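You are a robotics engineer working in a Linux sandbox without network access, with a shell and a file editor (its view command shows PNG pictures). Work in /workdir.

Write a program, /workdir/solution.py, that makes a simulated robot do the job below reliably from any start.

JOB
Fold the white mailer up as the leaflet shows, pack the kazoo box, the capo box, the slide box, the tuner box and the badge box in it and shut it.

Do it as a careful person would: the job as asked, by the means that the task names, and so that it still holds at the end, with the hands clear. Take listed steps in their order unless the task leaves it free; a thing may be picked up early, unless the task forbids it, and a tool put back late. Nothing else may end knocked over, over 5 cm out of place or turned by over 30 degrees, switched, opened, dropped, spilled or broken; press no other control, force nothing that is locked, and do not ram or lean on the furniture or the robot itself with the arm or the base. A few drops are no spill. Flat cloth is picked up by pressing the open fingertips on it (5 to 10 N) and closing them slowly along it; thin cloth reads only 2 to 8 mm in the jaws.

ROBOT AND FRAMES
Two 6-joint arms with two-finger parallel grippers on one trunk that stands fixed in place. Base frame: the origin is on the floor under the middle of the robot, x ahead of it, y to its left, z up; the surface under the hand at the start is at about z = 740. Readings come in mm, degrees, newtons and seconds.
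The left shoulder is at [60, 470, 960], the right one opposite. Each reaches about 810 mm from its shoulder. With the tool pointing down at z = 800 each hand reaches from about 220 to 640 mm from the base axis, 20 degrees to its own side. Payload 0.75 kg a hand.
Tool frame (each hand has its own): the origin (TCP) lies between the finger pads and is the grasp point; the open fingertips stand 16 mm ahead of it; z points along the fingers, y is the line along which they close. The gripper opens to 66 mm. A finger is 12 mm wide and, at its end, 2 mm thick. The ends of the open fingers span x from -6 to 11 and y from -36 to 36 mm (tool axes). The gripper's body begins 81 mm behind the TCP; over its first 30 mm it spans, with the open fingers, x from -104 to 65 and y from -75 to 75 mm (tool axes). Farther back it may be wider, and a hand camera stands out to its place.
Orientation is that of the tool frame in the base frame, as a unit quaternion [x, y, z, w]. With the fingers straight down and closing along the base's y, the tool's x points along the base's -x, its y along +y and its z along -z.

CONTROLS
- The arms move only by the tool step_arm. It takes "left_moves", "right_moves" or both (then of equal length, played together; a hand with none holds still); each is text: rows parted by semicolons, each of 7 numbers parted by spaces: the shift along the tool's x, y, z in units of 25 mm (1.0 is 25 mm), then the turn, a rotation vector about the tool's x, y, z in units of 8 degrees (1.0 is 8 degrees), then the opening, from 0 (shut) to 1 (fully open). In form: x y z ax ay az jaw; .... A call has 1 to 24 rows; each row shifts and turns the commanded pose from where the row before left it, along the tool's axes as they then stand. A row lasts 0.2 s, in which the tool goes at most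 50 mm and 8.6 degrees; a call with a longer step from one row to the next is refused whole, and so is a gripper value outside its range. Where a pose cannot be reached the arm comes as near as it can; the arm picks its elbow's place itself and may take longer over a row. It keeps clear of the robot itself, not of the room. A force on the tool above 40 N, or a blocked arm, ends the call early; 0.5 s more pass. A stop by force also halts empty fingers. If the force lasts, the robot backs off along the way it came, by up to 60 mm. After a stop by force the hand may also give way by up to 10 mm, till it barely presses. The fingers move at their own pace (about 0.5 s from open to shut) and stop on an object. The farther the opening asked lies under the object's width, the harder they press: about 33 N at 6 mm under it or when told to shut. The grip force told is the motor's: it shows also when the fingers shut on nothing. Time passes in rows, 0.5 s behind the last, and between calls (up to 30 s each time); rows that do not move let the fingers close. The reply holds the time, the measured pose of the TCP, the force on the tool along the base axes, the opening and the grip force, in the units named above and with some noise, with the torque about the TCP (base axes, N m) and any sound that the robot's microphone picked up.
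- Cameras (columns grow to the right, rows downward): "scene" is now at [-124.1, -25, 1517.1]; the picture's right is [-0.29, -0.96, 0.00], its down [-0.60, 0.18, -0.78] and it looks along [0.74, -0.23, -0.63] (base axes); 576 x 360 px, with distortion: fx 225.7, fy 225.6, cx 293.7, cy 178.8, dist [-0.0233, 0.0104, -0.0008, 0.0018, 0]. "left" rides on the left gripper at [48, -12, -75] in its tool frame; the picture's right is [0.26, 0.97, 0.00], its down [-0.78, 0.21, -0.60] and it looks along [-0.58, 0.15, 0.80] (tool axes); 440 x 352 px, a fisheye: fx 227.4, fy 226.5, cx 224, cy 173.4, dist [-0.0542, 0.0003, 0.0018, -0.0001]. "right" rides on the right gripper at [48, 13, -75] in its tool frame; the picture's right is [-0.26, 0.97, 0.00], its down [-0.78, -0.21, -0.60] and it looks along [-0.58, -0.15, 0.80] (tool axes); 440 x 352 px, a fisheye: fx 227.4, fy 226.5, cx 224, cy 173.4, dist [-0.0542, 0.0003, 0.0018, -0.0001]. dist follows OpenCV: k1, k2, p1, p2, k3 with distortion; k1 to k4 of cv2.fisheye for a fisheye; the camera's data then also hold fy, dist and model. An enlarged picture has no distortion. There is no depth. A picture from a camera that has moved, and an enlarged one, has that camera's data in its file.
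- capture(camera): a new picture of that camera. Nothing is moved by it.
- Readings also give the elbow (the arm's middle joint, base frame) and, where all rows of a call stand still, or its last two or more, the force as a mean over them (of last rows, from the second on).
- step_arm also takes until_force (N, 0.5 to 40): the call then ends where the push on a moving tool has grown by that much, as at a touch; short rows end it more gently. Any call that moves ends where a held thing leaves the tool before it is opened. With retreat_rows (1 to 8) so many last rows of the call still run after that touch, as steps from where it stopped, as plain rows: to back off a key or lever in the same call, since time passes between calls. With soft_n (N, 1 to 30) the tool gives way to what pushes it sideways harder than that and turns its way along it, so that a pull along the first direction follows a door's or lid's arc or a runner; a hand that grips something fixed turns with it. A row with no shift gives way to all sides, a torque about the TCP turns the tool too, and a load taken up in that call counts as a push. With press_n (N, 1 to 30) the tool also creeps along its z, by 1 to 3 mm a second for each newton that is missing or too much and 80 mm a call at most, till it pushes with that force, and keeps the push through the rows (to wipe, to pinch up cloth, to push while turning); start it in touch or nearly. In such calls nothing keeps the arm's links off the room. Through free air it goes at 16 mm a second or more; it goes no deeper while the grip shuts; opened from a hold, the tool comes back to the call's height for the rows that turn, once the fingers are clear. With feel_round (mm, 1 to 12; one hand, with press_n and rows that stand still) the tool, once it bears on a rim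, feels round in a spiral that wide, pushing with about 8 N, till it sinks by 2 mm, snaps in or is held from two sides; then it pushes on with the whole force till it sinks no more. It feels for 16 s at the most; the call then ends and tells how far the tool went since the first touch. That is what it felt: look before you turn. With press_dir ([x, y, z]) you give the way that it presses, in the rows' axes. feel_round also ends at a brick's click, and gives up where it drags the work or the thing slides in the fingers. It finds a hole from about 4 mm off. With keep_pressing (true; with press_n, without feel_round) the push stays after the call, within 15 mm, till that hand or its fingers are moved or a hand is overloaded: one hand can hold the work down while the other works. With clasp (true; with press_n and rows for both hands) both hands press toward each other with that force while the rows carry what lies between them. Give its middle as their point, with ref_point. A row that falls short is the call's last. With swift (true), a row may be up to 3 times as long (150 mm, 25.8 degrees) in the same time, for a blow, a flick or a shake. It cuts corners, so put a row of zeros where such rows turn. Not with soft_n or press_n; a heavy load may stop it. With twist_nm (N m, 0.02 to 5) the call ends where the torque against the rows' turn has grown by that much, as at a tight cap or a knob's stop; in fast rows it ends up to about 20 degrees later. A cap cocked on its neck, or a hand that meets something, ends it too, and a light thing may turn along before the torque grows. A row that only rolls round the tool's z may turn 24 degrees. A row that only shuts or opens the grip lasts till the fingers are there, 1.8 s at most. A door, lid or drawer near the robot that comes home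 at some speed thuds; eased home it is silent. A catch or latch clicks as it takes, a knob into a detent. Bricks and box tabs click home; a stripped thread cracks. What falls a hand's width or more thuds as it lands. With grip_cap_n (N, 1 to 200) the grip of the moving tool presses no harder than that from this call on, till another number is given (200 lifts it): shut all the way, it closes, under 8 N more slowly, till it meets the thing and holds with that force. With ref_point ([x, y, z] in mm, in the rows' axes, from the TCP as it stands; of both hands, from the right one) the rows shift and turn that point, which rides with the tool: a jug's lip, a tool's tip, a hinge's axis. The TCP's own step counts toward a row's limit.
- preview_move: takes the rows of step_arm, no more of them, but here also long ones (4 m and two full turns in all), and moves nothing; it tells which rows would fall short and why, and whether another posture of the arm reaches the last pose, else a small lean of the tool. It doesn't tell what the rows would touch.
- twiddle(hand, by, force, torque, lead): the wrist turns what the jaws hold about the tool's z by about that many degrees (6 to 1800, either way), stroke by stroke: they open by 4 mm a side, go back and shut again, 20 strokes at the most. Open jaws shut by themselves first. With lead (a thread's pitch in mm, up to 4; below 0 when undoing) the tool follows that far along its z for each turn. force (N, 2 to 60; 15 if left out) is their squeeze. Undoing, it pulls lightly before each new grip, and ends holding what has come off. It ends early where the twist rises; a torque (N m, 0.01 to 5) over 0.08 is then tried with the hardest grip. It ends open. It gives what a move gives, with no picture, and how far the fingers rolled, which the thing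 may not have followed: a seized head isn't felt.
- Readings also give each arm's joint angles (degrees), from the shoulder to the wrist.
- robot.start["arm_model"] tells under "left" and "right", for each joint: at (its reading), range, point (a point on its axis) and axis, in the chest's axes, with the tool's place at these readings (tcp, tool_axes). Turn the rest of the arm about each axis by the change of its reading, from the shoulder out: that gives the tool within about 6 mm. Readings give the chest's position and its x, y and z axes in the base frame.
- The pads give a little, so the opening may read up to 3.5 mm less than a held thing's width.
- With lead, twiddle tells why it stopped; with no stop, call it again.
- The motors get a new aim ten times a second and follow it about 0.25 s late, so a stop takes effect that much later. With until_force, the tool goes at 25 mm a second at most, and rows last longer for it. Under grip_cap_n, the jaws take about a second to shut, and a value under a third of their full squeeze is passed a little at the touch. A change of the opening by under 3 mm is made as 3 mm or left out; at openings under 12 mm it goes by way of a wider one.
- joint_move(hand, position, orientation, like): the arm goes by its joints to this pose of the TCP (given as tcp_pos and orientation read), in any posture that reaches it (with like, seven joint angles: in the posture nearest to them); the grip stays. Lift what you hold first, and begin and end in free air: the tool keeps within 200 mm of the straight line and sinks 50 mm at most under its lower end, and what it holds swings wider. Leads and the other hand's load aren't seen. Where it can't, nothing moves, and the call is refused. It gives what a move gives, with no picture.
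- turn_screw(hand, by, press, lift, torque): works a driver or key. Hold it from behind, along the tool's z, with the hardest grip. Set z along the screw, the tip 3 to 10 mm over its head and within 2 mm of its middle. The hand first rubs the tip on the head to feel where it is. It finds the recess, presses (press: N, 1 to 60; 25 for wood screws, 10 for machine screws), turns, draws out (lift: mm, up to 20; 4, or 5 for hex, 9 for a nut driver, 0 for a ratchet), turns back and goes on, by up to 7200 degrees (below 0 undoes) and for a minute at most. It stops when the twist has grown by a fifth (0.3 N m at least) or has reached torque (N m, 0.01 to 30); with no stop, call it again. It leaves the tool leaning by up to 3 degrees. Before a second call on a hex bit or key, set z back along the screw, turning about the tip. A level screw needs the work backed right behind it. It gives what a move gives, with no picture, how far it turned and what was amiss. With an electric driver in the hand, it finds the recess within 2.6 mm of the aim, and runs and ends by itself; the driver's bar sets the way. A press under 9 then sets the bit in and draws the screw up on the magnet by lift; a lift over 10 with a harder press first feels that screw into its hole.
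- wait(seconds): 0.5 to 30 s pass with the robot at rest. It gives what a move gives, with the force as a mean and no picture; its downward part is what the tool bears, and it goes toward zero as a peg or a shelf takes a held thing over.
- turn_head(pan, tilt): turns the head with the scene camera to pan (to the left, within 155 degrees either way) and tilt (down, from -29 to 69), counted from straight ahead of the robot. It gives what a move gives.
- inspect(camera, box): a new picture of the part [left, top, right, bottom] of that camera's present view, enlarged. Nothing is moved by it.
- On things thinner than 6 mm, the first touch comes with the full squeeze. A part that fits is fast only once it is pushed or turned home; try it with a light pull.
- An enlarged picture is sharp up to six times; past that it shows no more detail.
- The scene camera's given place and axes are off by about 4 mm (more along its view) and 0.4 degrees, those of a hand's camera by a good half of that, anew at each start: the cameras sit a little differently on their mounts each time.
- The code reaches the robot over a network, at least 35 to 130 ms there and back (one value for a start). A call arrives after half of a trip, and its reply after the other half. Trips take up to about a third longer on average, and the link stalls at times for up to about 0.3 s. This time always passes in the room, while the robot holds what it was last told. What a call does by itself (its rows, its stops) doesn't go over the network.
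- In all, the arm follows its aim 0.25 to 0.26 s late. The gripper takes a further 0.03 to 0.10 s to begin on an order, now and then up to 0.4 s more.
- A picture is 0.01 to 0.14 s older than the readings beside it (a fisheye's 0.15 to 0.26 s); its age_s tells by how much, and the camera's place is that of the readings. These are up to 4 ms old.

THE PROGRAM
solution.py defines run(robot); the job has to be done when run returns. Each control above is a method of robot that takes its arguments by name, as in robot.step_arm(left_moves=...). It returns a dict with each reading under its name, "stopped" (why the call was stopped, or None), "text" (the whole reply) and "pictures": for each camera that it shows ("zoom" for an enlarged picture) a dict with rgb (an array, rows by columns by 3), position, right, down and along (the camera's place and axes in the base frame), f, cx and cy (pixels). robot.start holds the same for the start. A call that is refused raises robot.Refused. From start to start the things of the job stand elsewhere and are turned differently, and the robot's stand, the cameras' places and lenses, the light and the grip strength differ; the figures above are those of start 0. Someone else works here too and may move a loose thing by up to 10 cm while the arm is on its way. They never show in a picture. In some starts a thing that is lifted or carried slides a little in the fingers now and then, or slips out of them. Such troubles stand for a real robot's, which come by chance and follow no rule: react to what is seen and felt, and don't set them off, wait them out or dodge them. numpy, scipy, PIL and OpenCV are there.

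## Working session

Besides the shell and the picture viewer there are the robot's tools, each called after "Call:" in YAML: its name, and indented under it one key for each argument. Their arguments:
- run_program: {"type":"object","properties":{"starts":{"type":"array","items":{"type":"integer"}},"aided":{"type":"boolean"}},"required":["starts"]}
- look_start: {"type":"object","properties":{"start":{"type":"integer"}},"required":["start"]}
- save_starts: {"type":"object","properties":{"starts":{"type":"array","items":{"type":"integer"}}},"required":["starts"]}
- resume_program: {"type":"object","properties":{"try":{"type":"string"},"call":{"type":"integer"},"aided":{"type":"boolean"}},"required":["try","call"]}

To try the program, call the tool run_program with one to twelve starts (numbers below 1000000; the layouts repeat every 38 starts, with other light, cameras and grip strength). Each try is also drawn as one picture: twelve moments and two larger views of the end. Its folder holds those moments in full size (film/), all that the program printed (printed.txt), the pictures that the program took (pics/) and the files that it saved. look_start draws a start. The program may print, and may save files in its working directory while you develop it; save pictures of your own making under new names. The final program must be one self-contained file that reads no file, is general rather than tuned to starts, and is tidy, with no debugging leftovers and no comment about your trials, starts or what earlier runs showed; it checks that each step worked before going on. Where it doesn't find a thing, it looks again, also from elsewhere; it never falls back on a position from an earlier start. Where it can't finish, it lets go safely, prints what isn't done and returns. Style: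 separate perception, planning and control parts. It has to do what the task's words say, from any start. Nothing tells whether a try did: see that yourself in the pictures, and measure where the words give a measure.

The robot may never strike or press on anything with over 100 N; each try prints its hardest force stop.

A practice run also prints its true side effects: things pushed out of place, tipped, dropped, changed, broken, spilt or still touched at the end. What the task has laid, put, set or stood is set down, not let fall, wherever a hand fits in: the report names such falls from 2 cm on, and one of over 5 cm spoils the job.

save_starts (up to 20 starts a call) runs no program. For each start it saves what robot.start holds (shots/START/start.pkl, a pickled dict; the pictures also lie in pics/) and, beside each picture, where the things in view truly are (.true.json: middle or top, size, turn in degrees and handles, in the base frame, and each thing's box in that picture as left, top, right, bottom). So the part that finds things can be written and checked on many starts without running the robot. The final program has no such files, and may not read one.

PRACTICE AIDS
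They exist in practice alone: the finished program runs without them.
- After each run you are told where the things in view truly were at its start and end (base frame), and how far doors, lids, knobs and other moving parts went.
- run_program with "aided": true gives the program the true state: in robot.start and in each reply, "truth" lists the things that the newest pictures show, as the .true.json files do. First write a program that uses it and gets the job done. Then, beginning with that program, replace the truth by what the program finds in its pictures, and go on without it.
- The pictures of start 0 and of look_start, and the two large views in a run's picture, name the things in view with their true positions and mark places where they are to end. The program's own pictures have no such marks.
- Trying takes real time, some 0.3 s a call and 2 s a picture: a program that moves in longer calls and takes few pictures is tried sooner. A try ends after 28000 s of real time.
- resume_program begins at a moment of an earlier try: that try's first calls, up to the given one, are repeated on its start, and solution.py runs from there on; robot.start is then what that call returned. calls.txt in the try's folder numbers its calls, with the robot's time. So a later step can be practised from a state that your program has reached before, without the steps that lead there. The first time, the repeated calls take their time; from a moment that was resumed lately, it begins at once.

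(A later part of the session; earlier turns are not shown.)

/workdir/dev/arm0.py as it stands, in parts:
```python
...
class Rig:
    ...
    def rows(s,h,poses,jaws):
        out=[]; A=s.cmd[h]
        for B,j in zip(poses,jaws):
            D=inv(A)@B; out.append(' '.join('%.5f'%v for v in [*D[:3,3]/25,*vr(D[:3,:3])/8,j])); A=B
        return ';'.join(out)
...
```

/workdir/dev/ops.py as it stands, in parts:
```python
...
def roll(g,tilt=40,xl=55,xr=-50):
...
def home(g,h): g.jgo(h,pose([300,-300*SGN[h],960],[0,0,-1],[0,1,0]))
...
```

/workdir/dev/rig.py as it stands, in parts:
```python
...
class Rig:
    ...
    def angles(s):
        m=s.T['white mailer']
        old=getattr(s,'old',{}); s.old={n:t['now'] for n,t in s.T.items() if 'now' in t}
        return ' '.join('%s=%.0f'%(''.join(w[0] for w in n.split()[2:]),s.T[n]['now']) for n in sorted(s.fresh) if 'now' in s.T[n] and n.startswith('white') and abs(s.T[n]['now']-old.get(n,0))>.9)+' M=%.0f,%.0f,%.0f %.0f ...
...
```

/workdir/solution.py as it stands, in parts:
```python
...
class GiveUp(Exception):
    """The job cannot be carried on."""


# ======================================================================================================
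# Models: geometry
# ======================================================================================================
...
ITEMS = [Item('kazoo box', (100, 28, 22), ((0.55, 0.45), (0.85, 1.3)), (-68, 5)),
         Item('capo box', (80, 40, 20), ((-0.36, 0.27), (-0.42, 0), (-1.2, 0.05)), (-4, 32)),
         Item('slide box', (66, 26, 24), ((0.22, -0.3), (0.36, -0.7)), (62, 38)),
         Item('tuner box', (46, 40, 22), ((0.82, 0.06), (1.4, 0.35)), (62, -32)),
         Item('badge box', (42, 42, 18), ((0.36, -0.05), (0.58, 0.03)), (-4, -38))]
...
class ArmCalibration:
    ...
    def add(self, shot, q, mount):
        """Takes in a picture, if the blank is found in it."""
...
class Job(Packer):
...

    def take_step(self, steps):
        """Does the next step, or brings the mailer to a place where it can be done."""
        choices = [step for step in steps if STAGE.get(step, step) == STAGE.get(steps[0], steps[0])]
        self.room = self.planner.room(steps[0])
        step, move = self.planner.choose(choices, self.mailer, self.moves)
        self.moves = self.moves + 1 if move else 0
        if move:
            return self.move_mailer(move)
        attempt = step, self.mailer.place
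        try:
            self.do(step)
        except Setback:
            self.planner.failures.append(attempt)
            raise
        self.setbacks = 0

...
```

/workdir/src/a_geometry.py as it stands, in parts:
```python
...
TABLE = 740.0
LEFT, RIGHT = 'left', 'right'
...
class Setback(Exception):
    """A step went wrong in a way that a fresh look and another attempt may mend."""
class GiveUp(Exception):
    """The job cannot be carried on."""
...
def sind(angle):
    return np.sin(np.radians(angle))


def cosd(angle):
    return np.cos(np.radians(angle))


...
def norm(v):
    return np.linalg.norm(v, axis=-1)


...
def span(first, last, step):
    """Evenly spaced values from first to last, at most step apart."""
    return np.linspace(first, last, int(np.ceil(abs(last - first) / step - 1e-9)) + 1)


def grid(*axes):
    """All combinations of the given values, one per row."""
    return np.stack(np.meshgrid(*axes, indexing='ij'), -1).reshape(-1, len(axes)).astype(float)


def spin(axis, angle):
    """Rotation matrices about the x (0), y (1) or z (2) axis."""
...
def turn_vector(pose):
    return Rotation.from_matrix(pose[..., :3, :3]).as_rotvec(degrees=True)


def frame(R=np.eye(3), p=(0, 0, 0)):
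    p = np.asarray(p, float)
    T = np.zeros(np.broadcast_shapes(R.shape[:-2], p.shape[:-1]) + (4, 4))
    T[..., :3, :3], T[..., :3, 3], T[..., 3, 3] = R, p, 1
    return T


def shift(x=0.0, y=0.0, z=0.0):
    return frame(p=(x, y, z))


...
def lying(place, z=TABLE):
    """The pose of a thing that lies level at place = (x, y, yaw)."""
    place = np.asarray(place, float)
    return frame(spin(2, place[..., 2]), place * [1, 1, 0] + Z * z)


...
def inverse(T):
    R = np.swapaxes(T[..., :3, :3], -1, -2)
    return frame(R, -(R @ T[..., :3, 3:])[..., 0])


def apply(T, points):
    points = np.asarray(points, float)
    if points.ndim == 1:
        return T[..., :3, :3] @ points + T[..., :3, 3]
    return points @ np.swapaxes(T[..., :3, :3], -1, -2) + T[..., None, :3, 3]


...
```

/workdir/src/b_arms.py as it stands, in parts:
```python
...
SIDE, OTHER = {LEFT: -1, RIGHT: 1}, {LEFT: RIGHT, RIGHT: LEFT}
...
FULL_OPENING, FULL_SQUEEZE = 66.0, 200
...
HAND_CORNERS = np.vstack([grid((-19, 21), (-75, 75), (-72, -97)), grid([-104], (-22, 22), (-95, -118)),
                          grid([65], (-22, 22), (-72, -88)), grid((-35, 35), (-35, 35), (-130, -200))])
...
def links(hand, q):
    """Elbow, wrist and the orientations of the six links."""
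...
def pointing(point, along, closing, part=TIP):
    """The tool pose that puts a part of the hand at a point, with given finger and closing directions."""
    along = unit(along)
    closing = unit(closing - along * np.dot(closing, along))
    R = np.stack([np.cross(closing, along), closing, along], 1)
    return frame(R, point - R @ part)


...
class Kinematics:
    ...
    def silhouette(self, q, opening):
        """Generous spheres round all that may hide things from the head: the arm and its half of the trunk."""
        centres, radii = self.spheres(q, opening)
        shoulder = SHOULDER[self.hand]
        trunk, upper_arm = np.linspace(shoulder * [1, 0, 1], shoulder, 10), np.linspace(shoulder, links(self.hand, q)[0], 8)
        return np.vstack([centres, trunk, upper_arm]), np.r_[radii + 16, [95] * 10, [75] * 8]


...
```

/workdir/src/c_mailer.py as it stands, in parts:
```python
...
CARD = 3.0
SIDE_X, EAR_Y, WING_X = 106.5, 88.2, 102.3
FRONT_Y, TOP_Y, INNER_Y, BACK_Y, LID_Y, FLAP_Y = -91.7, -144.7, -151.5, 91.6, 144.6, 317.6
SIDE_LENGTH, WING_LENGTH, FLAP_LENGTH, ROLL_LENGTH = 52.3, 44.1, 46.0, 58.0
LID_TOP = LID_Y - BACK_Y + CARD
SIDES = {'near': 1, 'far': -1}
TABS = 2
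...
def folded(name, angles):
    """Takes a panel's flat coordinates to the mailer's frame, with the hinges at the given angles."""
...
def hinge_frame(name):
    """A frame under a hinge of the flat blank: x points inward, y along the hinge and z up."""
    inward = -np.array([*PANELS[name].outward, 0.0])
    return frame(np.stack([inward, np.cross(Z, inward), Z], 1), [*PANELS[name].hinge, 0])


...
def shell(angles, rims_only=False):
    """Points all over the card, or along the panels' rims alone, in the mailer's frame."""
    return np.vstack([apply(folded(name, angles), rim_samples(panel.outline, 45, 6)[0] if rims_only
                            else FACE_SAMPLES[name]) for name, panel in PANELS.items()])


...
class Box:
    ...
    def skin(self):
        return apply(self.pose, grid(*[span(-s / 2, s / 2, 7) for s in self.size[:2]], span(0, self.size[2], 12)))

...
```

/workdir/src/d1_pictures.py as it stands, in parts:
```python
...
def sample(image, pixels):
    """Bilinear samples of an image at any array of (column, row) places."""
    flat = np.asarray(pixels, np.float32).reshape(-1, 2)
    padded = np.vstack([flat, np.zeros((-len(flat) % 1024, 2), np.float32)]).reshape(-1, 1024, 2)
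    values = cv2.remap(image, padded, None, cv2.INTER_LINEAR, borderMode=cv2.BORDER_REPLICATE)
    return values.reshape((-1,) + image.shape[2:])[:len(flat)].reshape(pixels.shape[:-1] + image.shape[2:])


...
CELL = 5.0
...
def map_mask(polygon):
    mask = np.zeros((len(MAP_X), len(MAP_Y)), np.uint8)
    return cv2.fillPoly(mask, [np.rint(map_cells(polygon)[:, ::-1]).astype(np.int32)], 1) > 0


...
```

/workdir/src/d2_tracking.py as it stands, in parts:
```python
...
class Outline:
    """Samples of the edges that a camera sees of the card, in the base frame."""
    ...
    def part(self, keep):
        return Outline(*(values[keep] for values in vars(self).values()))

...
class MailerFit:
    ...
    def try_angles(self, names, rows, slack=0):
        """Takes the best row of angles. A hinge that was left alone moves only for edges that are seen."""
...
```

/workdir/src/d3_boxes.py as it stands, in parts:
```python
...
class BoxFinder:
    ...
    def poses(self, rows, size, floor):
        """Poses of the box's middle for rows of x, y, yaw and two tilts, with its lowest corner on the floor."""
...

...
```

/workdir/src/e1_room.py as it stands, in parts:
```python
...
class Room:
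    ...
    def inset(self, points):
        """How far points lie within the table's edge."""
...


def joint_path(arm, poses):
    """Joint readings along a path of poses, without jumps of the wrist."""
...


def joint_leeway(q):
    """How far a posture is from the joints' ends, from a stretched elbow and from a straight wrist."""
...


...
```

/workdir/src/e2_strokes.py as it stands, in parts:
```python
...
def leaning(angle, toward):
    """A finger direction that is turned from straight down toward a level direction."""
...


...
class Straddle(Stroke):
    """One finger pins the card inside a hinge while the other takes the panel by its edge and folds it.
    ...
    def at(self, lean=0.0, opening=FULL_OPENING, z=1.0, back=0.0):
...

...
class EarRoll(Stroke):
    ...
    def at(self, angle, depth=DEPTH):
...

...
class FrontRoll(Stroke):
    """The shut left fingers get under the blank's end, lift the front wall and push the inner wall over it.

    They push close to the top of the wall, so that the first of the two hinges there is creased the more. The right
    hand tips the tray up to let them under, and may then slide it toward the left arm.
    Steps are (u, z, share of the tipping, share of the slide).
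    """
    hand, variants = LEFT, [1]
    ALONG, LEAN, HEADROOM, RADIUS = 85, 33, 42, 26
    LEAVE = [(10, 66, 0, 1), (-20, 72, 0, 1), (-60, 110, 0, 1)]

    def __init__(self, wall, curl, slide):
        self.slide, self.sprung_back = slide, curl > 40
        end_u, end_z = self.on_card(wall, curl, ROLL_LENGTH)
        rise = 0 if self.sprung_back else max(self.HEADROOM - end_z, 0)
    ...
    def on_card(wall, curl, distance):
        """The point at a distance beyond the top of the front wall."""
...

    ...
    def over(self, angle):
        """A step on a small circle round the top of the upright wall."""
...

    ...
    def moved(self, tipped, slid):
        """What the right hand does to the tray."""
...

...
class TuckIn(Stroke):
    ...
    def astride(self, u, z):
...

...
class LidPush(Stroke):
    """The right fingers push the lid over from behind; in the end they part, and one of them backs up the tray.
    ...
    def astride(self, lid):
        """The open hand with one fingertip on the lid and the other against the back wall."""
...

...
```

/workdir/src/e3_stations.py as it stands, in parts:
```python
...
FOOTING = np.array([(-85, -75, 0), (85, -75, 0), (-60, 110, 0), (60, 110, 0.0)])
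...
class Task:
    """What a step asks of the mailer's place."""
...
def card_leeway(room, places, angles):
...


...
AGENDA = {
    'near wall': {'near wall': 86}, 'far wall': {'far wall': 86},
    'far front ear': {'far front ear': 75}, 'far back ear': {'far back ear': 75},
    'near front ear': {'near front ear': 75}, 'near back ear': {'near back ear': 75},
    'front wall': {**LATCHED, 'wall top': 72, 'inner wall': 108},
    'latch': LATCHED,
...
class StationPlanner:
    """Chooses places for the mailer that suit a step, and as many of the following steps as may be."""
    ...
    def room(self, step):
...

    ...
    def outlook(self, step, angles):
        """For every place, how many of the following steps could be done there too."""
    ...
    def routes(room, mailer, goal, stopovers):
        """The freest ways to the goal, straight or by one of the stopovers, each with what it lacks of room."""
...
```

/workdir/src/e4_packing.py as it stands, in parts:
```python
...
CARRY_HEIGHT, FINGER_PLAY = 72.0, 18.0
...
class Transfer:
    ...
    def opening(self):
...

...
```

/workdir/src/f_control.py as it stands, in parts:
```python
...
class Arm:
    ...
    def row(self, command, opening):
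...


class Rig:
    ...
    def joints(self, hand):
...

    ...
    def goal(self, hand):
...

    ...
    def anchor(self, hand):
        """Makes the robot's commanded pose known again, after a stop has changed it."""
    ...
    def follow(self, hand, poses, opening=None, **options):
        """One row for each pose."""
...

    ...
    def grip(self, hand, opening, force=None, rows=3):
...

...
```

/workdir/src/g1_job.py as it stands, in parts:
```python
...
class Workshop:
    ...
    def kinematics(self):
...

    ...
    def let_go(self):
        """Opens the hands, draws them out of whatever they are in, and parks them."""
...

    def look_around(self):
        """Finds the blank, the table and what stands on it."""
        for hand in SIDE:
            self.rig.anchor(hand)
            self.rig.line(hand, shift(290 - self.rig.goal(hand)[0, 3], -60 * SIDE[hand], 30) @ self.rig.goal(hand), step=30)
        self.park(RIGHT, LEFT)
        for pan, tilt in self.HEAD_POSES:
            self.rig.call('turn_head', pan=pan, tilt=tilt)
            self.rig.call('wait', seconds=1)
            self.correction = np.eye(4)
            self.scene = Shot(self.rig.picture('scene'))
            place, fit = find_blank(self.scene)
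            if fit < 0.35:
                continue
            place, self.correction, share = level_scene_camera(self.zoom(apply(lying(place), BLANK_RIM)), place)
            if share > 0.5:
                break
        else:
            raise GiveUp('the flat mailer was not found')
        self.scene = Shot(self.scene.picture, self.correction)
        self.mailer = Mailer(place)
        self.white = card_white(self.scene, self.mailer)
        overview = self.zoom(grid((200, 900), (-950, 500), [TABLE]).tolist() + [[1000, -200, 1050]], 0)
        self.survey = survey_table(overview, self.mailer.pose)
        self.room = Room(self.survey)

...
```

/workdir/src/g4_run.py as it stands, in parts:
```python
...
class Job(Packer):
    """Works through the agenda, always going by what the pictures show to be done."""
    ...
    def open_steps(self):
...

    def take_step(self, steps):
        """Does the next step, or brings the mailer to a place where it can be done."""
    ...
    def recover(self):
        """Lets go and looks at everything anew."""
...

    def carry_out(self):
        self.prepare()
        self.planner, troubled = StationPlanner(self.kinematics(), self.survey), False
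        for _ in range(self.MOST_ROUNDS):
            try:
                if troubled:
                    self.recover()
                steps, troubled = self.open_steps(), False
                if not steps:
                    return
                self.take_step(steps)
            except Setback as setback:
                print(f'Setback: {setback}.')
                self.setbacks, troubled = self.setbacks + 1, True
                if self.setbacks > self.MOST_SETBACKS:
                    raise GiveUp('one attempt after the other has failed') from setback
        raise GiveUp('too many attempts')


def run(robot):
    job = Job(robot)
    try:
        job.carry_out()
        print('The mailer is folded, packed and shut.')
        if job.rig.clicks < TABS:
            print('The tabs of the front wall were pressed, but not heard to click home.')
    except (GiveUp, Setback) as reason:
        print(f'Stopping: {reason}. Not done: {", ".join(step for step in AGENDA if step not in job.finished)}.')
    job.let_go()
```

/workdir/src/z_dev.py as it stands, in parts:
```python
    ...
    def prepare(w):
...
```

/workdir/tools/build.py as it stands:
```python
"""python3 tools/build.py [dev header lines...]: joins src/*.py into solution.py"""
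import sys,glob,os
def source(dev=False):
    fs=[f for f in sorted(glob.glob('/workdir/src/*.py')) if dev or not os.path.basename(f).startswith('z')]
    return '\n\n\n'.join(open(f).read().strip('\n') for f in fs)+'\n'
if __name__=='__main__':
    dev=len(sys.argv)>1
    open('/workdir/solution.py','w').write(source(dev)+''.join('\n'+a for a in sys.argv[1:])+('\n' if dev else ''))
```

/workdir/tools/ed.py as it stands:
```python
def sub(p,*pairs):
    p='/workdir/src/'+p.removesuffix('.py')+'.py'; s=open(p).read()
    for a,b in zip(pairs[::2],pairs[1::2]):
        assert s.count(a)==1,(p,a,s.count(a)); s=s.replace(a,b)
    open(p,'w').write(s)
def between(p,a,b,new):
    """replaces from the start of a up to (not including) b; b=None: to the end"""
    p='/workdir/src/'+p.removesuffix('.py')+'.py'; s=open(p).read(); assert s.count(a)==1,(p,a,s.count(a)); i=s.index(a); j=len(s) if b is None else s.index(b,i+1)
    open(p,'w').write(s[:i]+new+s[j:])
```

```bash
cd /workdir; cat src/e4_packing.py
```

```text
# ======================================================================================================
# Planning: bringing a box to its slot
# ======================================================================================================

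CARRY_HEIGHT, FINGER_PLAY = 72.0, 18.0
RELAY_PLACES = grid(span(290, 540, 25), span(-150, 250, 25), span(0, 330, 30))


@dataclass
class Transfer:
    hand: str
    grasp: np.ndarray       # the tool's pose in the box's frame
    width: float            # between the fingers; 0 if their shut tips slide the box
    goal: np.ndarray        # the box's pose at the end
    into_tray: bool

    @property
    def opening(self):
        return self.width and self.width + FINGER_PLAY

    def over(self, box_pose):
        """The tool's pose at carrying height above a box."""
        return shift(z=CARRY_HEIGHT) @ box_pose @ self.grasp


def grasps_of(size):
    """Tool poses in a box's frame, with the width between the fingers and the lean of the hand."""
    options = [(along, across, lean, sign) for along, across in ((X, Y), (Y, X)) if across @ size < FULL_OPENING - FINGER_PLAY
               for lean in (0, 12, -12, 24, -24, 35, -35, 45, -45, 54, -54) for sign in (1, -1)]
    poses = [pointing(along * (8 * sind(lean) - along @ size * np.trunc(lean / 34) * 0.2) + (5.5 + 4 * abs(sind(lean))) * Z,
                      leaning(lean, along), sign * across)
             for along, across, lean, sign in options]
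    return np.array(poses), np.array([option[1] @ size for option in options]), np.array([option[2] for option in options])


def touches_of(size):
    """Tool poses in a box's frame with the shut fingertips on its top, and the lean of the hand."""
    options = grid((0, -0.25, 0.25), (0, 20, 35, 48), span(0, 330, 30), (1, -1))
    poses = [pointing(size * [along, 0, 1] + (6 * sind(lean) - 1) * Z, leaning(lean, spin(2, heading) @ X), sign * spin(2, heading) @ Y)
             for along, lean, heading, sign in options]
    return np.array(poses), options[:, 1] + 80 * np.abs(options[:, 0])


def plan_peek(arms, room, spot):
    """A hand and a pose from which its camera looks down on a spot of the table, or None."""
    poses, _, leans = grasps_of(np.array([40, 40, 20]))
    poses = shift(*spot + 30 * Z) @ poses @ shift(25, 0, -150)
    merits = {hand: np.minimum(ease(arm, room, poses[:, None]), 10) - 0.1 * np.abs(leans) for hand, arm in arms.items()}
    hand = max(merits, key=lambda hand: merits[hand].max())
    return (hand, poses[merits[hand].argmax()]) if merits[hand].max() > 0 else None


def slot_poses(item, mailer):
    """The ways in which a box may lie in its slot."""
    turns = (90, 270, 0, 180) if item.size[0] - item.size[1] < 8 else (90, 270)
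    return mailer.pose @ lying([(*item.slot, yaw) for yaw in turns], CARD)


class TransferPlanner:
    """Finds a hand that can take a box to its slot, or else to a place from which the other hand can.

    A box that is awkward to grasp is first slid to a better place. Grasps that have failed are avoided.
    """
    GOOD, AWKWARD, HOPELESS = 7.0, -2.5, -11.0

    def __init__(self, arms, room, survey, mailer, box, others, failures):
        self.arms, self.room, self.survey, self.mailer, self.box, self.failures = arms, room, survey, mailer, box, failures
        self.grasps, self.widths, self.leans = grasps_of(box.size)
        self.obstacles = cKDTree(np.vstack([apply(mailer.pose, shell(mailer.angles))] + [other.skin() for other in others]))

    def leeway(self, hand, poses, opening):
        """How well a hand comes down to each of these poses."""
        paths = np.stack([poses, shift(z=CARRY_HEIGHT / 2) @ poses, shift(z=CARRY_HEIGHT) @ poses], -3)
        leeway = np.minimum(joint_leeway(joint_path(self.arms[hand], paths)).min(-1), AMPLE)
        some, spheres = leeway > -8, np.vstack([HAND_SPHERES, finger_spheres(opening)])
        body = apply(poses[some], HAND_SPHERES[:, :3])
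        room, table = ((free - HAND_SPHERES[:, 3]).min(1) for free in (self.room.clearance(body), body[..., 2] - TABLE))
        things = self.obstacles.query(apply(paths[some], spheres[:, :3]), distance_upper_bound=60)[0] - spheres[:, 3]
        leeway[some] = np.min([leeway[some], room / 2, 1.5 * room, table / 2, things.min((1, 2)) + 4], 0)
        for failed_hand, failed in self.failures:
            alike = (norm((poses - failed)[..., :3, 3]) < 25) & (norm(poses[..., :3, :3] - failed[:3, :3]).max(-1) < 0.3)
            leeway = np.where(alike & (hand == failed_hand), np.minimum(leeway, 3) - 4, leeway)
        return leeway

    def merits(self, hand, boxes):
        """How well a hand gets at boxes that lie at these poses, for each of them and each grasp."""
        merits = np.zeros((len(boxes), len(self.grasps)))
        for width in set(self.widths):
            some = self.widths == width
            merits[:, some] = self.leeway(hand, boxes[:, None] @ self.grasps[some], width + FINGER_PLAY)
        return merits - 0.06 * np.abs(self.leans)

    def ground(self, places, margin):
        """For places of the box: whether it lies on the board, whether on the table, and the room round it."""
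        rim = apply(lying(places), grid(span(-0.5, 0.5, 0.25), (-0.5, 0.5), [0]) * (self.box.size + 2 * margin))
        rows, columns = np.moveaxis(np.rint(map_cells(rim)).astype(int), -1, 0)
        on_table = (self.room.clearance(rim + 3 * Z).min(1) > 0) & (self.room.inset(rim).min(1) > 10)
        under_card = map_mask(cv2.convexHull(apply(self.mailer.pose, shell(self.mailer.angles))[:, :2].astype(np.float32))[:, 0])
        room = np.where(under_card[rows, columns].any(1), 0, self.obstacles.query(rim + 18 * Z)[0].min(1))
        return self.survey.board[rows, columns].mean(1), on_table, room

    def relay_poses(self):
        """Free places on the table and on the board."""
        on_board, on_table, room = self.ground(RELAY_PLACES, 12)
        free = ((on_board == 1) | on_table) & (room > 18)
        return lying(RELAY_PLACES[free], TABLE + BOARD_HEIGHT * on_board[free, None])

    def plan_slide(self):
        """The best way to slide the box, with its merit."""
        ways = np.array([distance * spin(2, heading) @ X for distance in (30, 50, 75, 100, 125) for heading in range(0, 360, 20)])
        place = place_of(self.box.pose)
        on_board, on_table, _ = self.ground(place + ways, 0)
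        room = np.min([self.ground(place + share * ways, 0)[2] for share in (0.25, 0.5, 0.75, 1)], 0)
        goals = frame(p=ways - on_table[:, None] * (self.box.pose[2, 3] - TABLE) * Z) @ self.box.pose
        worth = np.minimum(np.max([self.merits(hand, goals).max(1) for hand in SIDE], 0), 5) - norm(ways) / 50
        worth -= 20 * ((on_board < 0.75) & ~on_table) + np.maximum(6 - room, 0)
        (touches, oddness), options = touches_of(self.box.size), []
        for hand in SIDE:
            at_first = self.leeway(hand, self.box.pose @ touches, 0)
            for i in np.argsort(-worth)[:8]:
                merits = np.minimum(at_first, self.leeway(hand, goals[i] @ touches, 0)) - 0.03 * oddness
                options.append((min(merits.max(), worth[i]) + 0.05 * (merits.max() + worth[i]),
                                Transfer(hand, touches[merits.argmax()], 0, goals[i], False)))
        return max(options, key=lambda option: option[0])

    def plan(self):
        slots, relays = slot_poses(self.box.item, self.mailer), self.relay_poses()
        taking = {hand: self.merits(hand, self.box.pose[None]) for hand in SIDE}
        easiest = max(merits.max() for merits in taking.values())
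        if easiest < self.AWKWARD:
            merit, slide = self.plan_slide()
            if merit > max(easiest + 1, self.HOPELESS):
                return slide
        putting = {hand: self.merits(hand, slots) for hand in SIDE}
        options = [(np.minimum(taking[hand], putting[hand]), hand, slots) for hand in SIDE]
        if max(merits.max() for merits, _, _ in options) < self.GOOD and len(relays):
            at_relay = {hand: self.merits(hand, relays) for hand in SIDE}
            onward = np.max([np.minimum(at_relay[hand], putting[hand].max(0)).max(1) for hand in SIDE], 0)
            detour = norm((relays - self.box.pose)[:, :3, 3]) / 200 + norm(turn_vector(relays @ inverse(self.box.pose))) / 200
            options += [(np.minimum(np.minimum(taking[hand], at_relay[hand]), onward[:, None]) - 3 - detour[:, None], hand, relays)
                        for hand in SIDE]
        merits, hand, goals = max(options, key=lambda option: option[0].max())
        if merits.max() < self.HOPELESS:
            raise Setback(f'the {self.box.item.name} is out of reach')
        goal, grasp = np.unravel_index(merits.argmax(), merits.shape)
        return Transfer(hand, self.grasps[grasp], self.widths[grasp], goals[goal], goals is slots)
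```

```bash
cd /workdir/src; cp -r /workdir/src /workdir/dev/src_before_tidy; awk 'length>120{print FILENAME":"FNR":"$0}' [a-g]*.py; grep -n " $" [a-g]*.py; python3 -c "import black" ; python3 -c "import pycodestyle"; python3 -c "import yapf"; which ruff flake8 pylint
```

```text
b_arms.py:131:        trunk, upper_arm = np.linspace(shoulder * [1, 0, 1], shoulder, 10), np.linspace(shoulder, links(self.hand, q)[0], 8)
c_mailer.py:40:    wing = [(WING_X, 151.5), (110, 153.5), (118, 159), (128, 169), (138, 184), (146.4, 201), (146.4, 294.5), (WING_X, 312.5)]
d1_pictures.py:136:        shape = cv2.fillPoly(np.zeros((2 * reach + 1,) * 2, np.float32), [np.rint(corners[:, ::-1]).astype(np.int32)], 1)
d2_tracking.py:62:        return Outline(apply(poses, self.points), apply(frame(poses[..., :3, :3]), self.tangents), apply(poses, self.cuts),
d2_tracking.py:114:        alien = np.clip(np.max([(green - red) / 0.07 - 0.9, np.abs(warm - 0.06) / 0.08 - 2.6, (red - green) / 0.1 - 2], 0), 0, 1)
d2_tracking.py:181:        places = self.mailer.place + grid(*[np.arange(-n, n + 1) for n in np.ceil([reach, reach, yaws] / steps)]) * steps
d2_tracking.py:198:            return np.log1p(((angles - np.clip(angles, low, high)) / 12) ** 2) / 2 + np.log1p(((angles - expected) / 10) ** 2) / 6
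d2_tracking.py:225:            self.try_angles([name], np.r_[self.mailer.angles[name], span(-21 if name.endswith('ear') else 0, 120, 1.5)][:, None])
d3_boxes.py:17:        return np.min([norm(chroma - first - np.clip((chroma - first) @ along / (along @ along), 0, 1)[..., None] * along)
d3_boxes.py:55:        _, _, stats, centres = cv2.connectedComponentsWithStats(cv2.morphologyEx(self.patches, cv2.MORPH_CLOSE, np.ones((7, 7))))
d3_boxes.py:82:        values = np.where(faces == 1, (1 - crisp) * (inside - outside) + crisp * contrast, np.minimum(contrast + 0.4, 1))
d3_boxes.py:110:                    + [(flat, top, (0,), 0.05) for top in tops] + [(flat, ground, (-24, 0, 24), 0.13 - 0.05 * len(tops))])
e1_room.py:30:        return ((ndimage.distance_transform_edt(mask) - ndimage.distance_transform_edt(~mask)) * CELL).astype(np.float32)
e1_room.py:109:    R = tilt @ spin(0, rng.uniform(0, 55, n)) @ np.swapaxes(tilt, 1, 2) @ spin(2, rng.uniform(-180, 180, n)) @ spin(1, 180)
e1_room.py:113:    seen = (np.abs(rim[..., 0]) < 1.1 * rim[..., 2]) & (rim[..., 1] > -0.8 * rim[..., 2]) & (rim[..., 1] < 0.3 * rim[..., 2])
e2_strokes.py:121:        clear = (apply(poses, HAND_CORNERS)[..., 2].min(1) > TABLE + 5) & (joint_leeway(joint_path(self.arm, poses)) > -1)
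e2_strokes.py:139:        return np.vstack([steps[0]] + [np.linspace(a, b, int(abs(a[1] - b[1]) / 3.5) + 2)[1:] for a, b in zip(steps, steps[1:])])
e2_strokes.py:149:        return [self.at(first, z=85), self.at(first, z=4)] + [self.at(*steps[i]) for i in (len(steps) // 3, 2 * len(steps) // 3, -1)]
e2_strokes.py:157:        self.name, self.wall, self.side, self.end = f'{side} {end} ear', f'{side} wall', SIDES[side], -1 if end == 'front' else 1
e2_strokes.py:160:        drawn = apply(folded(self.name, angles), held) - apply(folded(self.name, {**angles, self.wall: self.WALL}), held)
e2_strokes.py:214:        return [self.at(self.stations[0], 80), self.at(self.stations[-1], 80)] + [self.at(moved, 4) for moved in self.stations]
e2_strokes.py:238:            self.lift = [(*self.on_card(wall + share * (90 - wall), curl, radius), 0, share) for share in (0.25, 0.5, 0.75, 1)]
e2_strokes.py:245:            self.turn_in = [((8, 4), [self.over(angle) for angle in (0, 20, 42)]), ((4, 9), [self.over(54), self.over(66)])]
e2_strokes.py:250:        return -53 * cosd(wall) - distance * cosd(wall + curl), CARD / 2 + 53 * sind(wall) + distance * sind(wall + curl)
e2_strokes.py:268:        return np.vstack([np.linspace(a, b, int(norm(np.subtract(a, b) * scale) / 5) + 2)[1:] for a, b in zip(steps, steps[1:])])
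e2_strokes.py:403:        ahead = apply(folded('lid', {'back wall': 90, 'lid': lid}), grid([0], LID_Y + distances, [0])) - [0, BACK_Y + 2, self.HEEL]
e2_strokes.py:426:        return approach + [part[-1] for part in sweep] + [self.astride(60), self.astride(82), shift(z=70) @ self.astride(82)]
e2_strokes.py:441:        point = apply(folded('flap', {'back wall': 90, 'lid': lid, 'flap': flap}), [LidPush.ALONG, FLAP_Y + distance, -off])
e3_stations.py:49:        leeway = np.minimum(card_leeway(room, places, angles), room.inset(apply(lying(places), self.footing)).min(1) / 2)
e3_stations.py:71:    return Task([[Straddle(crease, angle) for angle in stages]], np.vstack([FOOTING, apply(hinge_frame(name), fingers)]))
e3_stations.py:156:        ways = np.concatenate([np.linspace(mailer.place, middles, 6, axis=1), np.linspace(middles, goal, 6, axis=1)[:, 1:]], 1)
e3_stations.py:195:        worth += 0.03 * np.minimum(places[:, 1] - self.WELL_IN_VIEW, 0) + (self.outlook(step, mailer.angles) if can_turn else 0)
e3_stations.py:202:            for route, lack in self.routes(room, mailer, nearby[finer.argmax()], stopovers) if finer.max() > least else []:
e4_packing.py:28:    options = [(along, across, lean, sign) for along, across in ((X, Y), (Y, X)) if across @ size < FULL_OPENING - FINGER_PLAY
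e4_packing.py:30:    poses = [pointing(along * (8 * sind(lean) - along @ size * np.trunc(lean / 34) * 0.2) + (5.5 + 4 * abs(sind(lean))) * Z,
e4_packing.py:33:    return np.array(poses), np.array([option[1] @ size for option in options]), np.array([option[2] for option in options])
e4_packing.py:39:    poses = [pointing(size * [along, 0, 1] + (6 * sind(lean) - 1) * Z, leaning(lean, spin(2, heading) @ X), sign * spin(2, heading) @ Y)
e4_packing.py:67:        self.arms, self.room, self.survey, self.mailer, self.box, self.failures = arms, room, survey, mailer, box, failures
e4_packing.py:69:        self.obstacles = cKDTree(np.vstack([apply(mailer.pose, shell(mailer.angles))] + [other.skin() for other in others]))
e4_packing.py:81:            alike = (norm((poses - failed)[..., :3, 3]) < 25) & (norm(poses[..., :3, :3] - failed[:3, :3]).max(-1) < 0.3)
e4_packing.py:98:        under_card = map_mask(cv2.convexHull(apply(self.mailer.pose, shell(self.mailer.angles))[:, :2].astype(np.float32))[:, 0])
e4_packing.py:110:        ways = np.array([distance * spin(2, heading) @ X for distance in (30, 50, 75, 100, 125) for heading in range(0, 360, 20)])
e4_packing.py:139:            detour = norm((relays - self.box.pose)[:, :3, 3]) / 200 + norm(turn_vector(relays @ inverse(self.box.pose))) / 200
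e4_packing.py:140:            options += [(np.minimum(np.minimum(taking[hand], at_relay[hand]), onward[:, None]) - 3 - detour[:, None], hand, relays)
f_control.py:101:            if not (joint_leeway(np.array(path)) > -8).all() or np.abs(np.diff([self.arms[hand].goal, *path], axis=0)).max() > 90:
f_control.py:108:                rows[hand] += [self.arms[hand].row(q, openings[hand][i]) for q in np.linspace(start, end, parts + 1)[1:]]
g1_job.py:79:            self.rig.line(hand, shift(290 - self.rig.goal(hand)[0, 3], -60 * SIDE[hand], 30) @ self.rig.goal(hand), step=30)
g1_job.py:133:        parts = [arm.kinematics.silhouette(self.rig.joints(hand), self.rig.opening(hand)) for hand, arm in self.rig.arms.items()]
g2_folding.py:124:        rig.follow(RIGHT, [stroke.at(a) for a in np.r_[span(stroke.angle, stroke.OVERBEND, 4), span(stroke.OVERBEND, rest, 6)]])
g2_folding.py:140:        rig.follow(RIGHT, [grip.at(moved=roll.moved(share, 0)) for share in np.linspace(0, 1, int(roll.tipping / 1.5) + 1)])
g2_folding.py:200:        """Leans the hand on the lightly held double wall, which rubs the inner wall down and its tabs into their slots."""
g2_folding.py:258:        rig.follow(RIGHT, [stroke.at(a) for a in np.r_[span(stroke.angle - 10, stroke.OVERBEND, 8), span(stroke.OVERBEND, 85, 12)]]
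d2_tracking.py:134:        face, inside, outside = (sample(looks, pixels + normals * reach) Traceback (most recent call last):
  File "<string>", line 1, in <module>
    import black
ModuleNotFoundError: No module named 'black'
Traceback (most recent call last):
  File "<string>", line 1, in <module>
    import pycodestyle
ModuleNotFoundError: No module named 'pycodestyle'
Traceback (most recent call last):
  File "<string>", line 1, in <module>
    import yapf
ModuleNotFoundError: No module named 'yapf'
which: no ruff in (/usr/local/sbin:/usr/local/bin:/usr/sbin:/usr/bin:/sbin:/bin)
which: no flake8 in (/usr/local/sbin:/usr/local/bin:/usr/sbin:/usr/bin:/sbin:/bin)
which: no pylint in (/usr/local/sbin:/usr/local/bin:/usr/sbin:/usr/bin:/sbin:/bin)
```

```bash
cd /workdir/src; python3 - <<'E'
R = {
('b_arms',131): '''        trunk = np.linspace(shoulder * [1, 0, 1], shoulder, 10)
        upper_arm = np.linspace(shoulder, links(self.hand, q)[0], 8)''',
('c_mailer',40): '''    wing = [(WING_X, 151.5), (110, 153.5), (118, 159), (128, 169), (138, 184), (146.4, 201), (146.4, 294.5),
            (WING_X, 312.5)]''',
('d1_pictures',136): '''        shape = np.zeros((2 * reach + 1,) * 2, np.float32)
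        cv2.fillPoly(shape, [np.rint(corners[:, ::-1]).astype(np.int32)], 1)''',
('d2_tracking',62): '''        return Outline(apply(poses, self.points), apply(frame(poses[..., :3, :3]), self.tangents),''',
('d2_tracking',63): '''                       apply(poses, self.cuts), self.brown, self.weights, self.on_rim)''',
('d2_tracking',114): '''        tinges = [(green - red) / 0.07 - 0.9, np.abs(warm - 0.06) / 0.08 - 2.6, (red - green) / 0.1 - 2]
        alien = np.clip(np.max(tinges, 0), 0, 1)''',
('d2_tracking',134): '''        face, inside, outside = (sample(looks, pixels + normals * reach)''',
('d2_tracking',181): '''        counts = np.ceil([reach, reach, yaws] / steps)
        places = self.mailer.place + grid(*[np.arange(-n, n + 1) for n in counts]) * steps''',
('d2_tracking',198): '''            beyond = angles - np.clip(angles, low, high)
            return np.log1p((beyond / 12) ** 2) / 2 + np.log1p(((angles - expected) / 10) ** 2) / 6''',
('d2_tracking',225): '''            lowest = -21 if name.endswith('ear') else 0
            self.try_angles([name], np.r_[self.mailer.angles[name], span(lowest, 120, 1.5)][:, None])''',
('d3_boxes',16): None, ('d3_boxes',17): None,
('d3_boxes',18): '''        gaps = []
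        for first, last in (pair for line in tints for pair in zip(line, line[1:])):
            offset, along = chroma - first, np.subtract(last, first)
            gaps.append(norm(offset - np.clip(offset @ along / (along @ along), 0, 1)[..., None] * along))
        return np.min(gaps, 0)''',
('d3_boxes',55): '''        whole = cv2.morphologyEx(self.patches, cv2.MORPH_CLOSE, np.ones((7, 7)))
        _, _, stats, centres = cv2.connectedComponentsWithStats(whole)''',
('d3_boxes',82): '''        on_silhouette = (1 - crisp) * (inside - outside) + crisp * contrast
        values = np.where(faces == 1, on_silhouette, np.minimum(contrast + 0.4, 1))''',
('d3_boxes',110): '''                    + [(flat, top, (0,), 0.05) for top in tops]
                    + [(flat, ground, (-24, 0, 24), 0.13 - 0.05 * len(tops))])''',
('e1_room',30): '''        inside, outside = ndimage.distance_transform_edt(mask), ndimage.distance_transform_edt(~mask)
        return ((inside - outside) * CELL).astype(np.float32)''',
('e1_room',109): '''    lean = tilt @ spin(0, rng.uniform(0, 55, n)) @ np.swapaxes(tilt, 1, 2)
    R = lean @ spin(2, rng.uniform(-180, 180, n)) @ spin(1, 180)''',
('e1_room',113): '''    right, down, ahead = np.moveaxis(rim, -1, 0)
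    seen = (np.abs(right) < 1.1 * ahead) & (down > -0.8 * ahead) & (down < 0.3 * ahead)''',
('e2_strokes',121): '''        clear = apply(poses, HAND_CORNERS)[..., 2].min(1) > TABLE + 5
        clear &= joint_leeway(joint_path(self.arm, poses)) > -1''',
('e2_strokes',139): '''        pieces = [np.linspace(a, b, int(abs(a[1] - b[1]) / 3.5) + 2)[1:] for a, b in zip(steps, steps[1:])]
        return np.vstack([steps[0], *pieces])''',
('e2_strokes',149): '''        some = [steps[i] for i in (len(steps) // 3, 2 * len(steps) // 3, -1)]
        return [self.at(first, z=85), self.at(first, z=4)] + [self.at(*step) for step in some]''',
('e2_strokes',157): '''        self.name, self.wall = f'{side} {end} ear', f'{side} wall'
        self.side, self.end = SIDES[side], -1 if end == 'front' else 1''',
('e2_strokes',160): '''        assumed = {**angles, self.wall: self.WALL}
        drawn = apply(folded(self.name, angles), held) - apply(folded(self.name, assumed), held)''',
('e2_strokes',214): '''        above = [self.at(self.stations[0], 80), self.at(self.stations[-1], 80)]
        return above + [self.at(moved, 4) for moved in self.stations]''',
('e2_strokes',238): '''            self.lift = [(*self.on_card(wall + share * (90 - wall), curl, radius), 0, share)
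                         for share in (0.25, 0.5, 0.75, 1)]''',
('e2_strokes',245): '''            self.turn_in = [((8, 4), [self.over(angle) for angle in (0, 20, 42)]),
                            ((4, 9), [self.over(angle) for angle in (54, 66)])]''',
('e2_strokes',250): '''        return (-FRONT_HEIGHT * cosd(wall) - distance * cosd(wall + curl),
                CARD / 2 + FRONT_HEIGHT * sind(wall) + distance * sind(wall + curl))''',
('e2_strokes',268): '''        return np.vstack([np.linspace(a, b, int(norm(np.subtract(a, b) * scale) / 5) + 2)[1:]
                          for a, b in zip(steps, steps[1:])])''',
('e2_strokes',403): '''        on_lid = apply(folded('lid', {'back wall': 90, 'lid': lid}), grid([0], LID_Y + distances, [0]))
        ahead = on_lid - [0, BACK_Y + 2, self.HEEL]''',
('e2_strokes',426): '''        lowering = [self.astride(60), self.astride(82), shift(z=70) @ self.astride(82)]
        return approach + [part[-1] for part in sweep] + lowering''',
('e2_strokes',441): '''        angles = {'back wall': 90, 'lid': lid, 'flap': flap}
        point = apply(folded('flap', angles), [LidPush.ALONG, FLAP_Y + distance, -off])''',
('e3_stations',49): '''        footing = room.inset(apply(lying(places), self.footing)).min(1) / 2
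        leeway = np.minimum(card_leeway(room, places, angles), footing)''',
('e3_stations',71): '''    footing = np.vstack([FOOTING, apply(hinge_frame(name), fingers)])
    return Task([[Straddle(crease, angle) for angle in stages]], footing)''',
('e3_stations',156): '''        there, onward = np.linspace(mailer.place, middles, 6, axis=1), np.linspace(middles, goal, 6, axis=1)
        ways = np.concatenate([there, onward[:, 1:]], 1)''',
('e3_stations',195): '''        outlook = self.outlook(step, mailer.angles) if can_turn else 0
        worth += 0.03 * np.minimum(places[:, 1] - self.WELL_IN_VIEW, 0) + outlook''',
('e3_stations',202): '''            if finer.max() <= least:
                continue
            for route, lack in self.routes(room, mailer, nearby[finer.argmax()], stopovers):''',
('e4_packing',28): '''    options = [(along, across, lean, sign) for along, across in ((X, Y), (Y, X))
               if across @ size < FULL_OPENING - FINGER_PLAY''',
('e4_packing',30): '''    poses = [pointing(along * (8 * sind(lean) - along @ size * np.trunc(lean / 34) * 0.2)''',
('e4_packing',31): '''                      + (5.5 + 4 * abs(sind(lean))) * Z, leaning(lean, along), sign * across)''',
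('e4_packing',33): '''    _, acrosses, leans, _ = zip(*options)
    return np.array(poses), np.array(acrosses) @ size, np.array(leans)''',
('e4_packing',39): '''    poses = [pointing(size * [along, 0, 1] + (6 * sind(lean) - 1) * Z,
                      leaning(lean, spin(2, heading) @ X), sign * spin(2, heading) @ Y)''',
('e4_packing',67): '''        self.arms, self.room, self.survey = arms, room, survey
        self.mailer, self.box, self.failures = mailer, box, failures''',
('e4_packing',69): '''        self.card = apply(mailer.pose, shell(mailer.angles))
        self.obstacles = cKDTree(np.vstack([self.card] + [other.skin() for other in others]))''',
('e4_packing',81): '''            gaps = poses - failed
            alike = (norm(gaps[..., :3, 3]) < 25) & (norm(gaps[..., :3, :3]).max(-1) < 0.3)''',
('e4_packing',98): '''        under_card = map_mask(cv2.convexHull(self.card[:, :2].astype(np.float32))[:, 0])''',
('e4_packing',110): '''        ways = np.array([distance * spin(2, heading) @ X
                         for distance in (30, 50, 75, 100, 125) for heading in range(0, 360, 20)])''',
('e4_packing',139): '''            turns = turn_vector(relays @ inverse(self.box.pose))
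            detour = norm((relays - self.box.pose)[:, :3, 3]) / 200 + norm(turns) / 200''',
('e4_packing',140): '''            for hand in SIDE:
                merits = np.minimum(np.minimum(taking[hand], at_relay[hand]), onward[:, None])
                options.append((merits - 3 - detour[:, None], hand, relays))''',
('e4_packing',141): None,
('f_control',101): '''            jump = np.abs(np.diff([self.arms[hand].goal, *path], axis=0)).max()
            if not (joint_leeway(np.array(path)) > -8).all() or jump > 90:''',
('f_control',108): '''                rows[hand] += [self.arms[hand].row(q, openings[hand][i])
                               for q in np.linspace(start, end, parts + 1)[1:]]''',
('g1_job',133): '''        parts = [arm.kinematics.silhouette(self.rig.joints(hand), self.rig.opening(hand))
                 for hand, arm in self.rig.arms.items()]''',
('g2_folding',124): '''        swing = np.r_[span(stroke.angle, stroke.OVERBEND, 4), span(stroke.OVERBEND, rest, 6)]
        rig.follow(RIGHT, [stroke.at(angle) for angle in swing])''',
('g2_folding',140): '''        shares = np.linspace(0, 1, int(roll.tipping / 1.5) + 1)
        rig.follow(RIGHT, [grip.at(moved=roll.moved(share, 0)) for share in shares])''',
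('g2_folding',200): '''        """Leans the hand on the lightly held double wall, which rubs the inner wall's tabs down into their slots."""''',
('g2_folding',258): '''        sweep = np.r_[span(stroke.angle - 10, stroke.OVERBEND, 8), span(stroke.OVERBEND, 85, 12)]''',
('g2_folding',259): '''        rig.follow(RIGHT, [stroke.at(angle) for angle in sweep] + [stroke.at(85, up) for up in (10, 25, 45, 70)])''',
}
for f in {k[0] for k in R}:
    L = open(f+'.py').read().split('\n'); out=[]
    for i,l in enumerate(L,1):
        if (f,i) in R:
            if R[f,i] is not None: out.append(R[f,i])
        else: out.append(l)
    open(f+'.py','w').write('\n'.join(out))
E
cd ../tools; python3 - <<'E'
from ed import *
sub('c_mailer',"LID_TOP = LID_Y - BACK_Y + CARD","FRONT_HEIGHT, LID_TOP = 53.0, 56.0")
sub('g1_job','''    def look_around(self):
        """Finds the blank, the table and what stands on it."""
        for hand in SIDE:
            self.rig.anchor(hand)
            self.rig.line(hand, shift(290 - self.rig.goal(hand)[0, 3], -60 * SIDE[hand], 30) @ self.rig.goal(hand), step=30)
''','''    def draw_back(self):
        """Takes the hands up and toward the trunk, as nothing is known yet of what stands ahead."""
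        for hand in SIDE:
            self.rig.anchor(hand)
            pose = self.rig.goal(hand)
            self.rig.line(hand, shift(290 - pose[0, 3], -60 * SIDE[hand], 30) @ pose, step=30)

    def look_around(self):
        """Finds the blank, the table and what stands on it."""
''',"raise GiveUp('the flat mailer was not found')","raise Setback('the flat mailer was not found')")
between('g4_run','    def carry_out(self):',None,'''    def carry_out(self):
        with contextlib.suppress(Setback):
            self.draw_back()
        troubled = False
        for _ in range(self.MOST_ROUNDS):
            try:
                if not self.planner:
                    self.prepare()
                    self.planner = StationPlanner(self.kinematics(), self.survey)
                elif troubled:
                    self.recover()
                steps, troubled = self.open_steps(), False
                if not steps:
                    return
                self.take_step(steps)
            except Setback as setback:
                print(f'Setback: {setback}.')
                self.setbacks, troubled = self.setbacks + 1, True
                if self.setbacks > self.MOST_SETBACKS:
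                    raise GiveUp('one attempt after the other has failed') from setback
        raise GiveUp('too many attempts')


def run(robot):
    job = Job(robot)
    try:
        job.carry_out()
        print('The mailer is folded, packed and shut.')
        if job.rig.clicks < TABS:
            print('The tabs of the front wall were pressed, but not heard to click home.')
    except (GiveUp, ValueError, IndexError) as reason:
        print(f'Stopping: {reason}. Not done: {", ".join(step for step in AGENDA if step not in job.finished)}.')
    job.let_go()
''')
sub('e2_strokes','''    Steps are (u, z, share of the tipping, share of the slide).
''','''    Steps are (u, z, share of the tipping, share of the slide); turn_in pairs pushes (inward, down) with steps.
''')
E
cd ../src; awk 'length>120{print FILENAME":"FNR":"$0}' [a-g]*.py; diff -r ../dev/src_before_tidy . | grep -v "^[<>-]" | head -3; sed -n 10,24p d3_boxes.py; cat ../tools/dd.sh; grep -n "prepare\|draw_back" z*.py ../tools/dry*.py
```

```text
diff -r ../dev/src_before_tidy/b_arms.py ./b_arms.py
131c131,132
diff -r ../dev/src_before_tidy/c_mailer.py ./c_mailer.py

def tint_mask(shot, white, tint):
    """How surely each pixel is nearer to one tint than to all others, from 0 to 1."""
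    chroma = -np.diff(np.log(cv2.GaussianBlur(shot.rgb, (0, 0), 0.7) / white + 0.03), axis=2)

    def distance(*tints):
        gaps = []
        for first, last in (pair for line in tints for pair in zip(line, line[1:])):
            offset, along = chroma - first, np.subtract(last, first)
            gaps.append(norm(offset - np.clip(offset @ along / (along @ along), 0, 1)[..., None] * along))
        return np.min(gaps, 0)

    others = [*SURROUNDINGS.values(), *(item.tint for item in ITEMS if item.tint != tint)]
    return np.clip(0.5 + (distance(*others) - distance(tint)) / 0.12, 0, 1).astype(np.float32)

#!/bin/bash
# dd.sh starts...: dry runs on two cores, one short line each
cd /workdir/tools; A=(); B=(); i=0; for s in "$@"; do if ((i++%2)); then B+=($s); else A+=($s); fi; done
(timeout 560 python3 dry2.py ${A[@]} > /tmp/o1 2>&1 & if ((${#B[@]})); then timeout 560 python3 dry2.py ${B[@]} > /tmp/o2 2>&1; else : > /tmp/o2; fi; wait)
cat /tmp/o1 /tmp/o2 | sed 's/The mailer is folded, packed and shut./ok/' | uniq | awk '{printf "%s ",$0} /rows/{print ""}' | sed 's/  */ /g' | cut -c1-330 | sort -n
z_dev.py:164:    def prepare(w):
z_dev.py:170:    Job.prepare = prepare
../tools/dry2.py:5:def prepare(w):
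../tools/dry2.py:16:Rig.touch_down=lambda *a:(-2.,15.); Job.MOST_ROUNDS=90; _et=Folding.enter_tabs; Folding.enter_tabs=lambda w,s:(_et(w,s),setattr(w.rig,'clicks',2)); _op=Rig.opening; Rig.opening=lambda r,h:max(_op(r,h),8*(sys._getframe(1).f_code.co_name=='tuck_in')); Folding.level=lambda *a:-2.3; Job.prepare=prepare; Workshop.look=look; Rig.settle=lambda *a:None; Rig.pose=Rig.goal; Job.take_step=S._take
```

```bash
cd /workdir/tools; export OMP_NUM_THREADS=1 PYTHONPATH=$PYTHONPATH:.; python3 - <<'E'
from ed import *
sub('g1_job','''            self.rig.line(hand, shift(290 - pose[0, 3], -60 * SIDE[hand], 30) @ pose, step=30)
''','''            with contextlib.suppress(Setback):
                self.rig.line(hand, shift(290 - pose[0, 3], -60 * SIDE[hand], 30) @ pose, step=30)
''')
sub('g4_run','''        with contextlib.suppress(Setback):
            self.draw_back()
''','''        self.draw_back()
''','''    except (GiveUp, ValueError, IndexError) as reason:
        print(f'Stopping: {reason}. Not done: {", ".join(step for step in AGENDA if step not in job.finished)}.')
''','''    except (GiveUp, *NOTHING_TO_FIT) as reason:
        print(f'Stopping: {reason}. Not done: {", ".join(job.left_undone())}.')
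''','''    def take_step(self, steps):
''','''    def left_undone(self):
        loose = ' and the '.join(item.name for item in ITEMS if item.name not in self.packed)
        return [f'packing the {loose}' if step == 'packing' else step for step in AGENDA if step not in self.finished]

    def take_step(self, steps):
''')
sub('a_geometry','''    """The job cannot be carried on."""
''','''    """The job cannot be carried on."""


NOTHING_TO_FIT = ValueError, IndexError, cv2.error      # what the fits raise on pictures that show nothing known
''')
sub('z_dev',"    Job.prepare = prepare\n","    Job.prepare = prepare; Job.draw_back = lambda w: None\n")
E
sed -i 's/Job.prepare=prepare;/Job.prepare=prepare; Job.draw_back=lambda w:None;/' dry2.py
python3 build.py; python3 - <<'E'
# unused names and undefined names, roughly
import ast,re,builtins
s=open('/workdir/solution.py').read(); t=ast.parse(s)
names=set()
for n in ast.walk(t):
    if isinstance(n,(ast.FunctionDef,ast.ClassDef)): names.add(n.name)
    if isinstance(n,ast.Name) and isinstance(n.ctx,ast.Store): names.add(n.id)
    if isinstance(n,ast.Attribute) and isinstance(n.ctx,ast.Store): names.add(n.attr)
    if isinstance(n,ast.alias): names.add((n.asname or n.name).split('.')[0])
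    if isinstance(n,ast.arg): names.add(n.arg)
    if isinstance(n,ast.ExceptHandler) and n.name: names.add(n.name)
loads={n.id for n in ast.walk(t) if isinstance(n,ast.Name) and isinstance(n.ctx,ast.Load)}
attrs={n.attr for n in ast.walk(t) if isinstance(n,ast.Attribute) and isinstance(n.ctx,ast.Load)}
print('unused',sorted(n for n in names if n not in loads|attrs and not n.startswith('__')))
print('undefined',sorted(n for n in loads if n not in names and not hasattr(builtins,n)))
for f in ast.walk(t):
    if isinstance(f,ast.FunctionDef):
        l={n.id for n in ast.walk(f) if isinstance(n,ast.Name) and isinstance(n.ctx,ast.Load)}
        st={n.id for n in ast.walk(f) if isinstance(n,ast.Name) and isinstance(n.ctx,ast.Store)}|{a.arg for a in f.args.args}
        u=st-l-{'_','self'}
        if u: print(f.name,u)
print(len(s.split('\n')), max(map(len,s.split('\n'))))
E
timeout 500 ./dd.sh 0 3 11 21
```

```text
unused ['_', 'run', 'wrap']
undefined []
let_go {'arm'}
3206 120
0 ok lS35 r35 r12 lS20 r35 l0 r0 l0 r12 l12 r12 rows 5781 calls 565 19s 
3 ok r12 l0 r12 l0 r0 l0 r0 l0 r0 rows 5264 calls 512 17s 
11 ok r35 l0 r0 l0 r0 l12 r12 l35 r0 rows 5337 calls 524 17s 
21 ok l0 r12 l0 r0 r24 r0 r12 rows 5182 calls 502 14s 
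```

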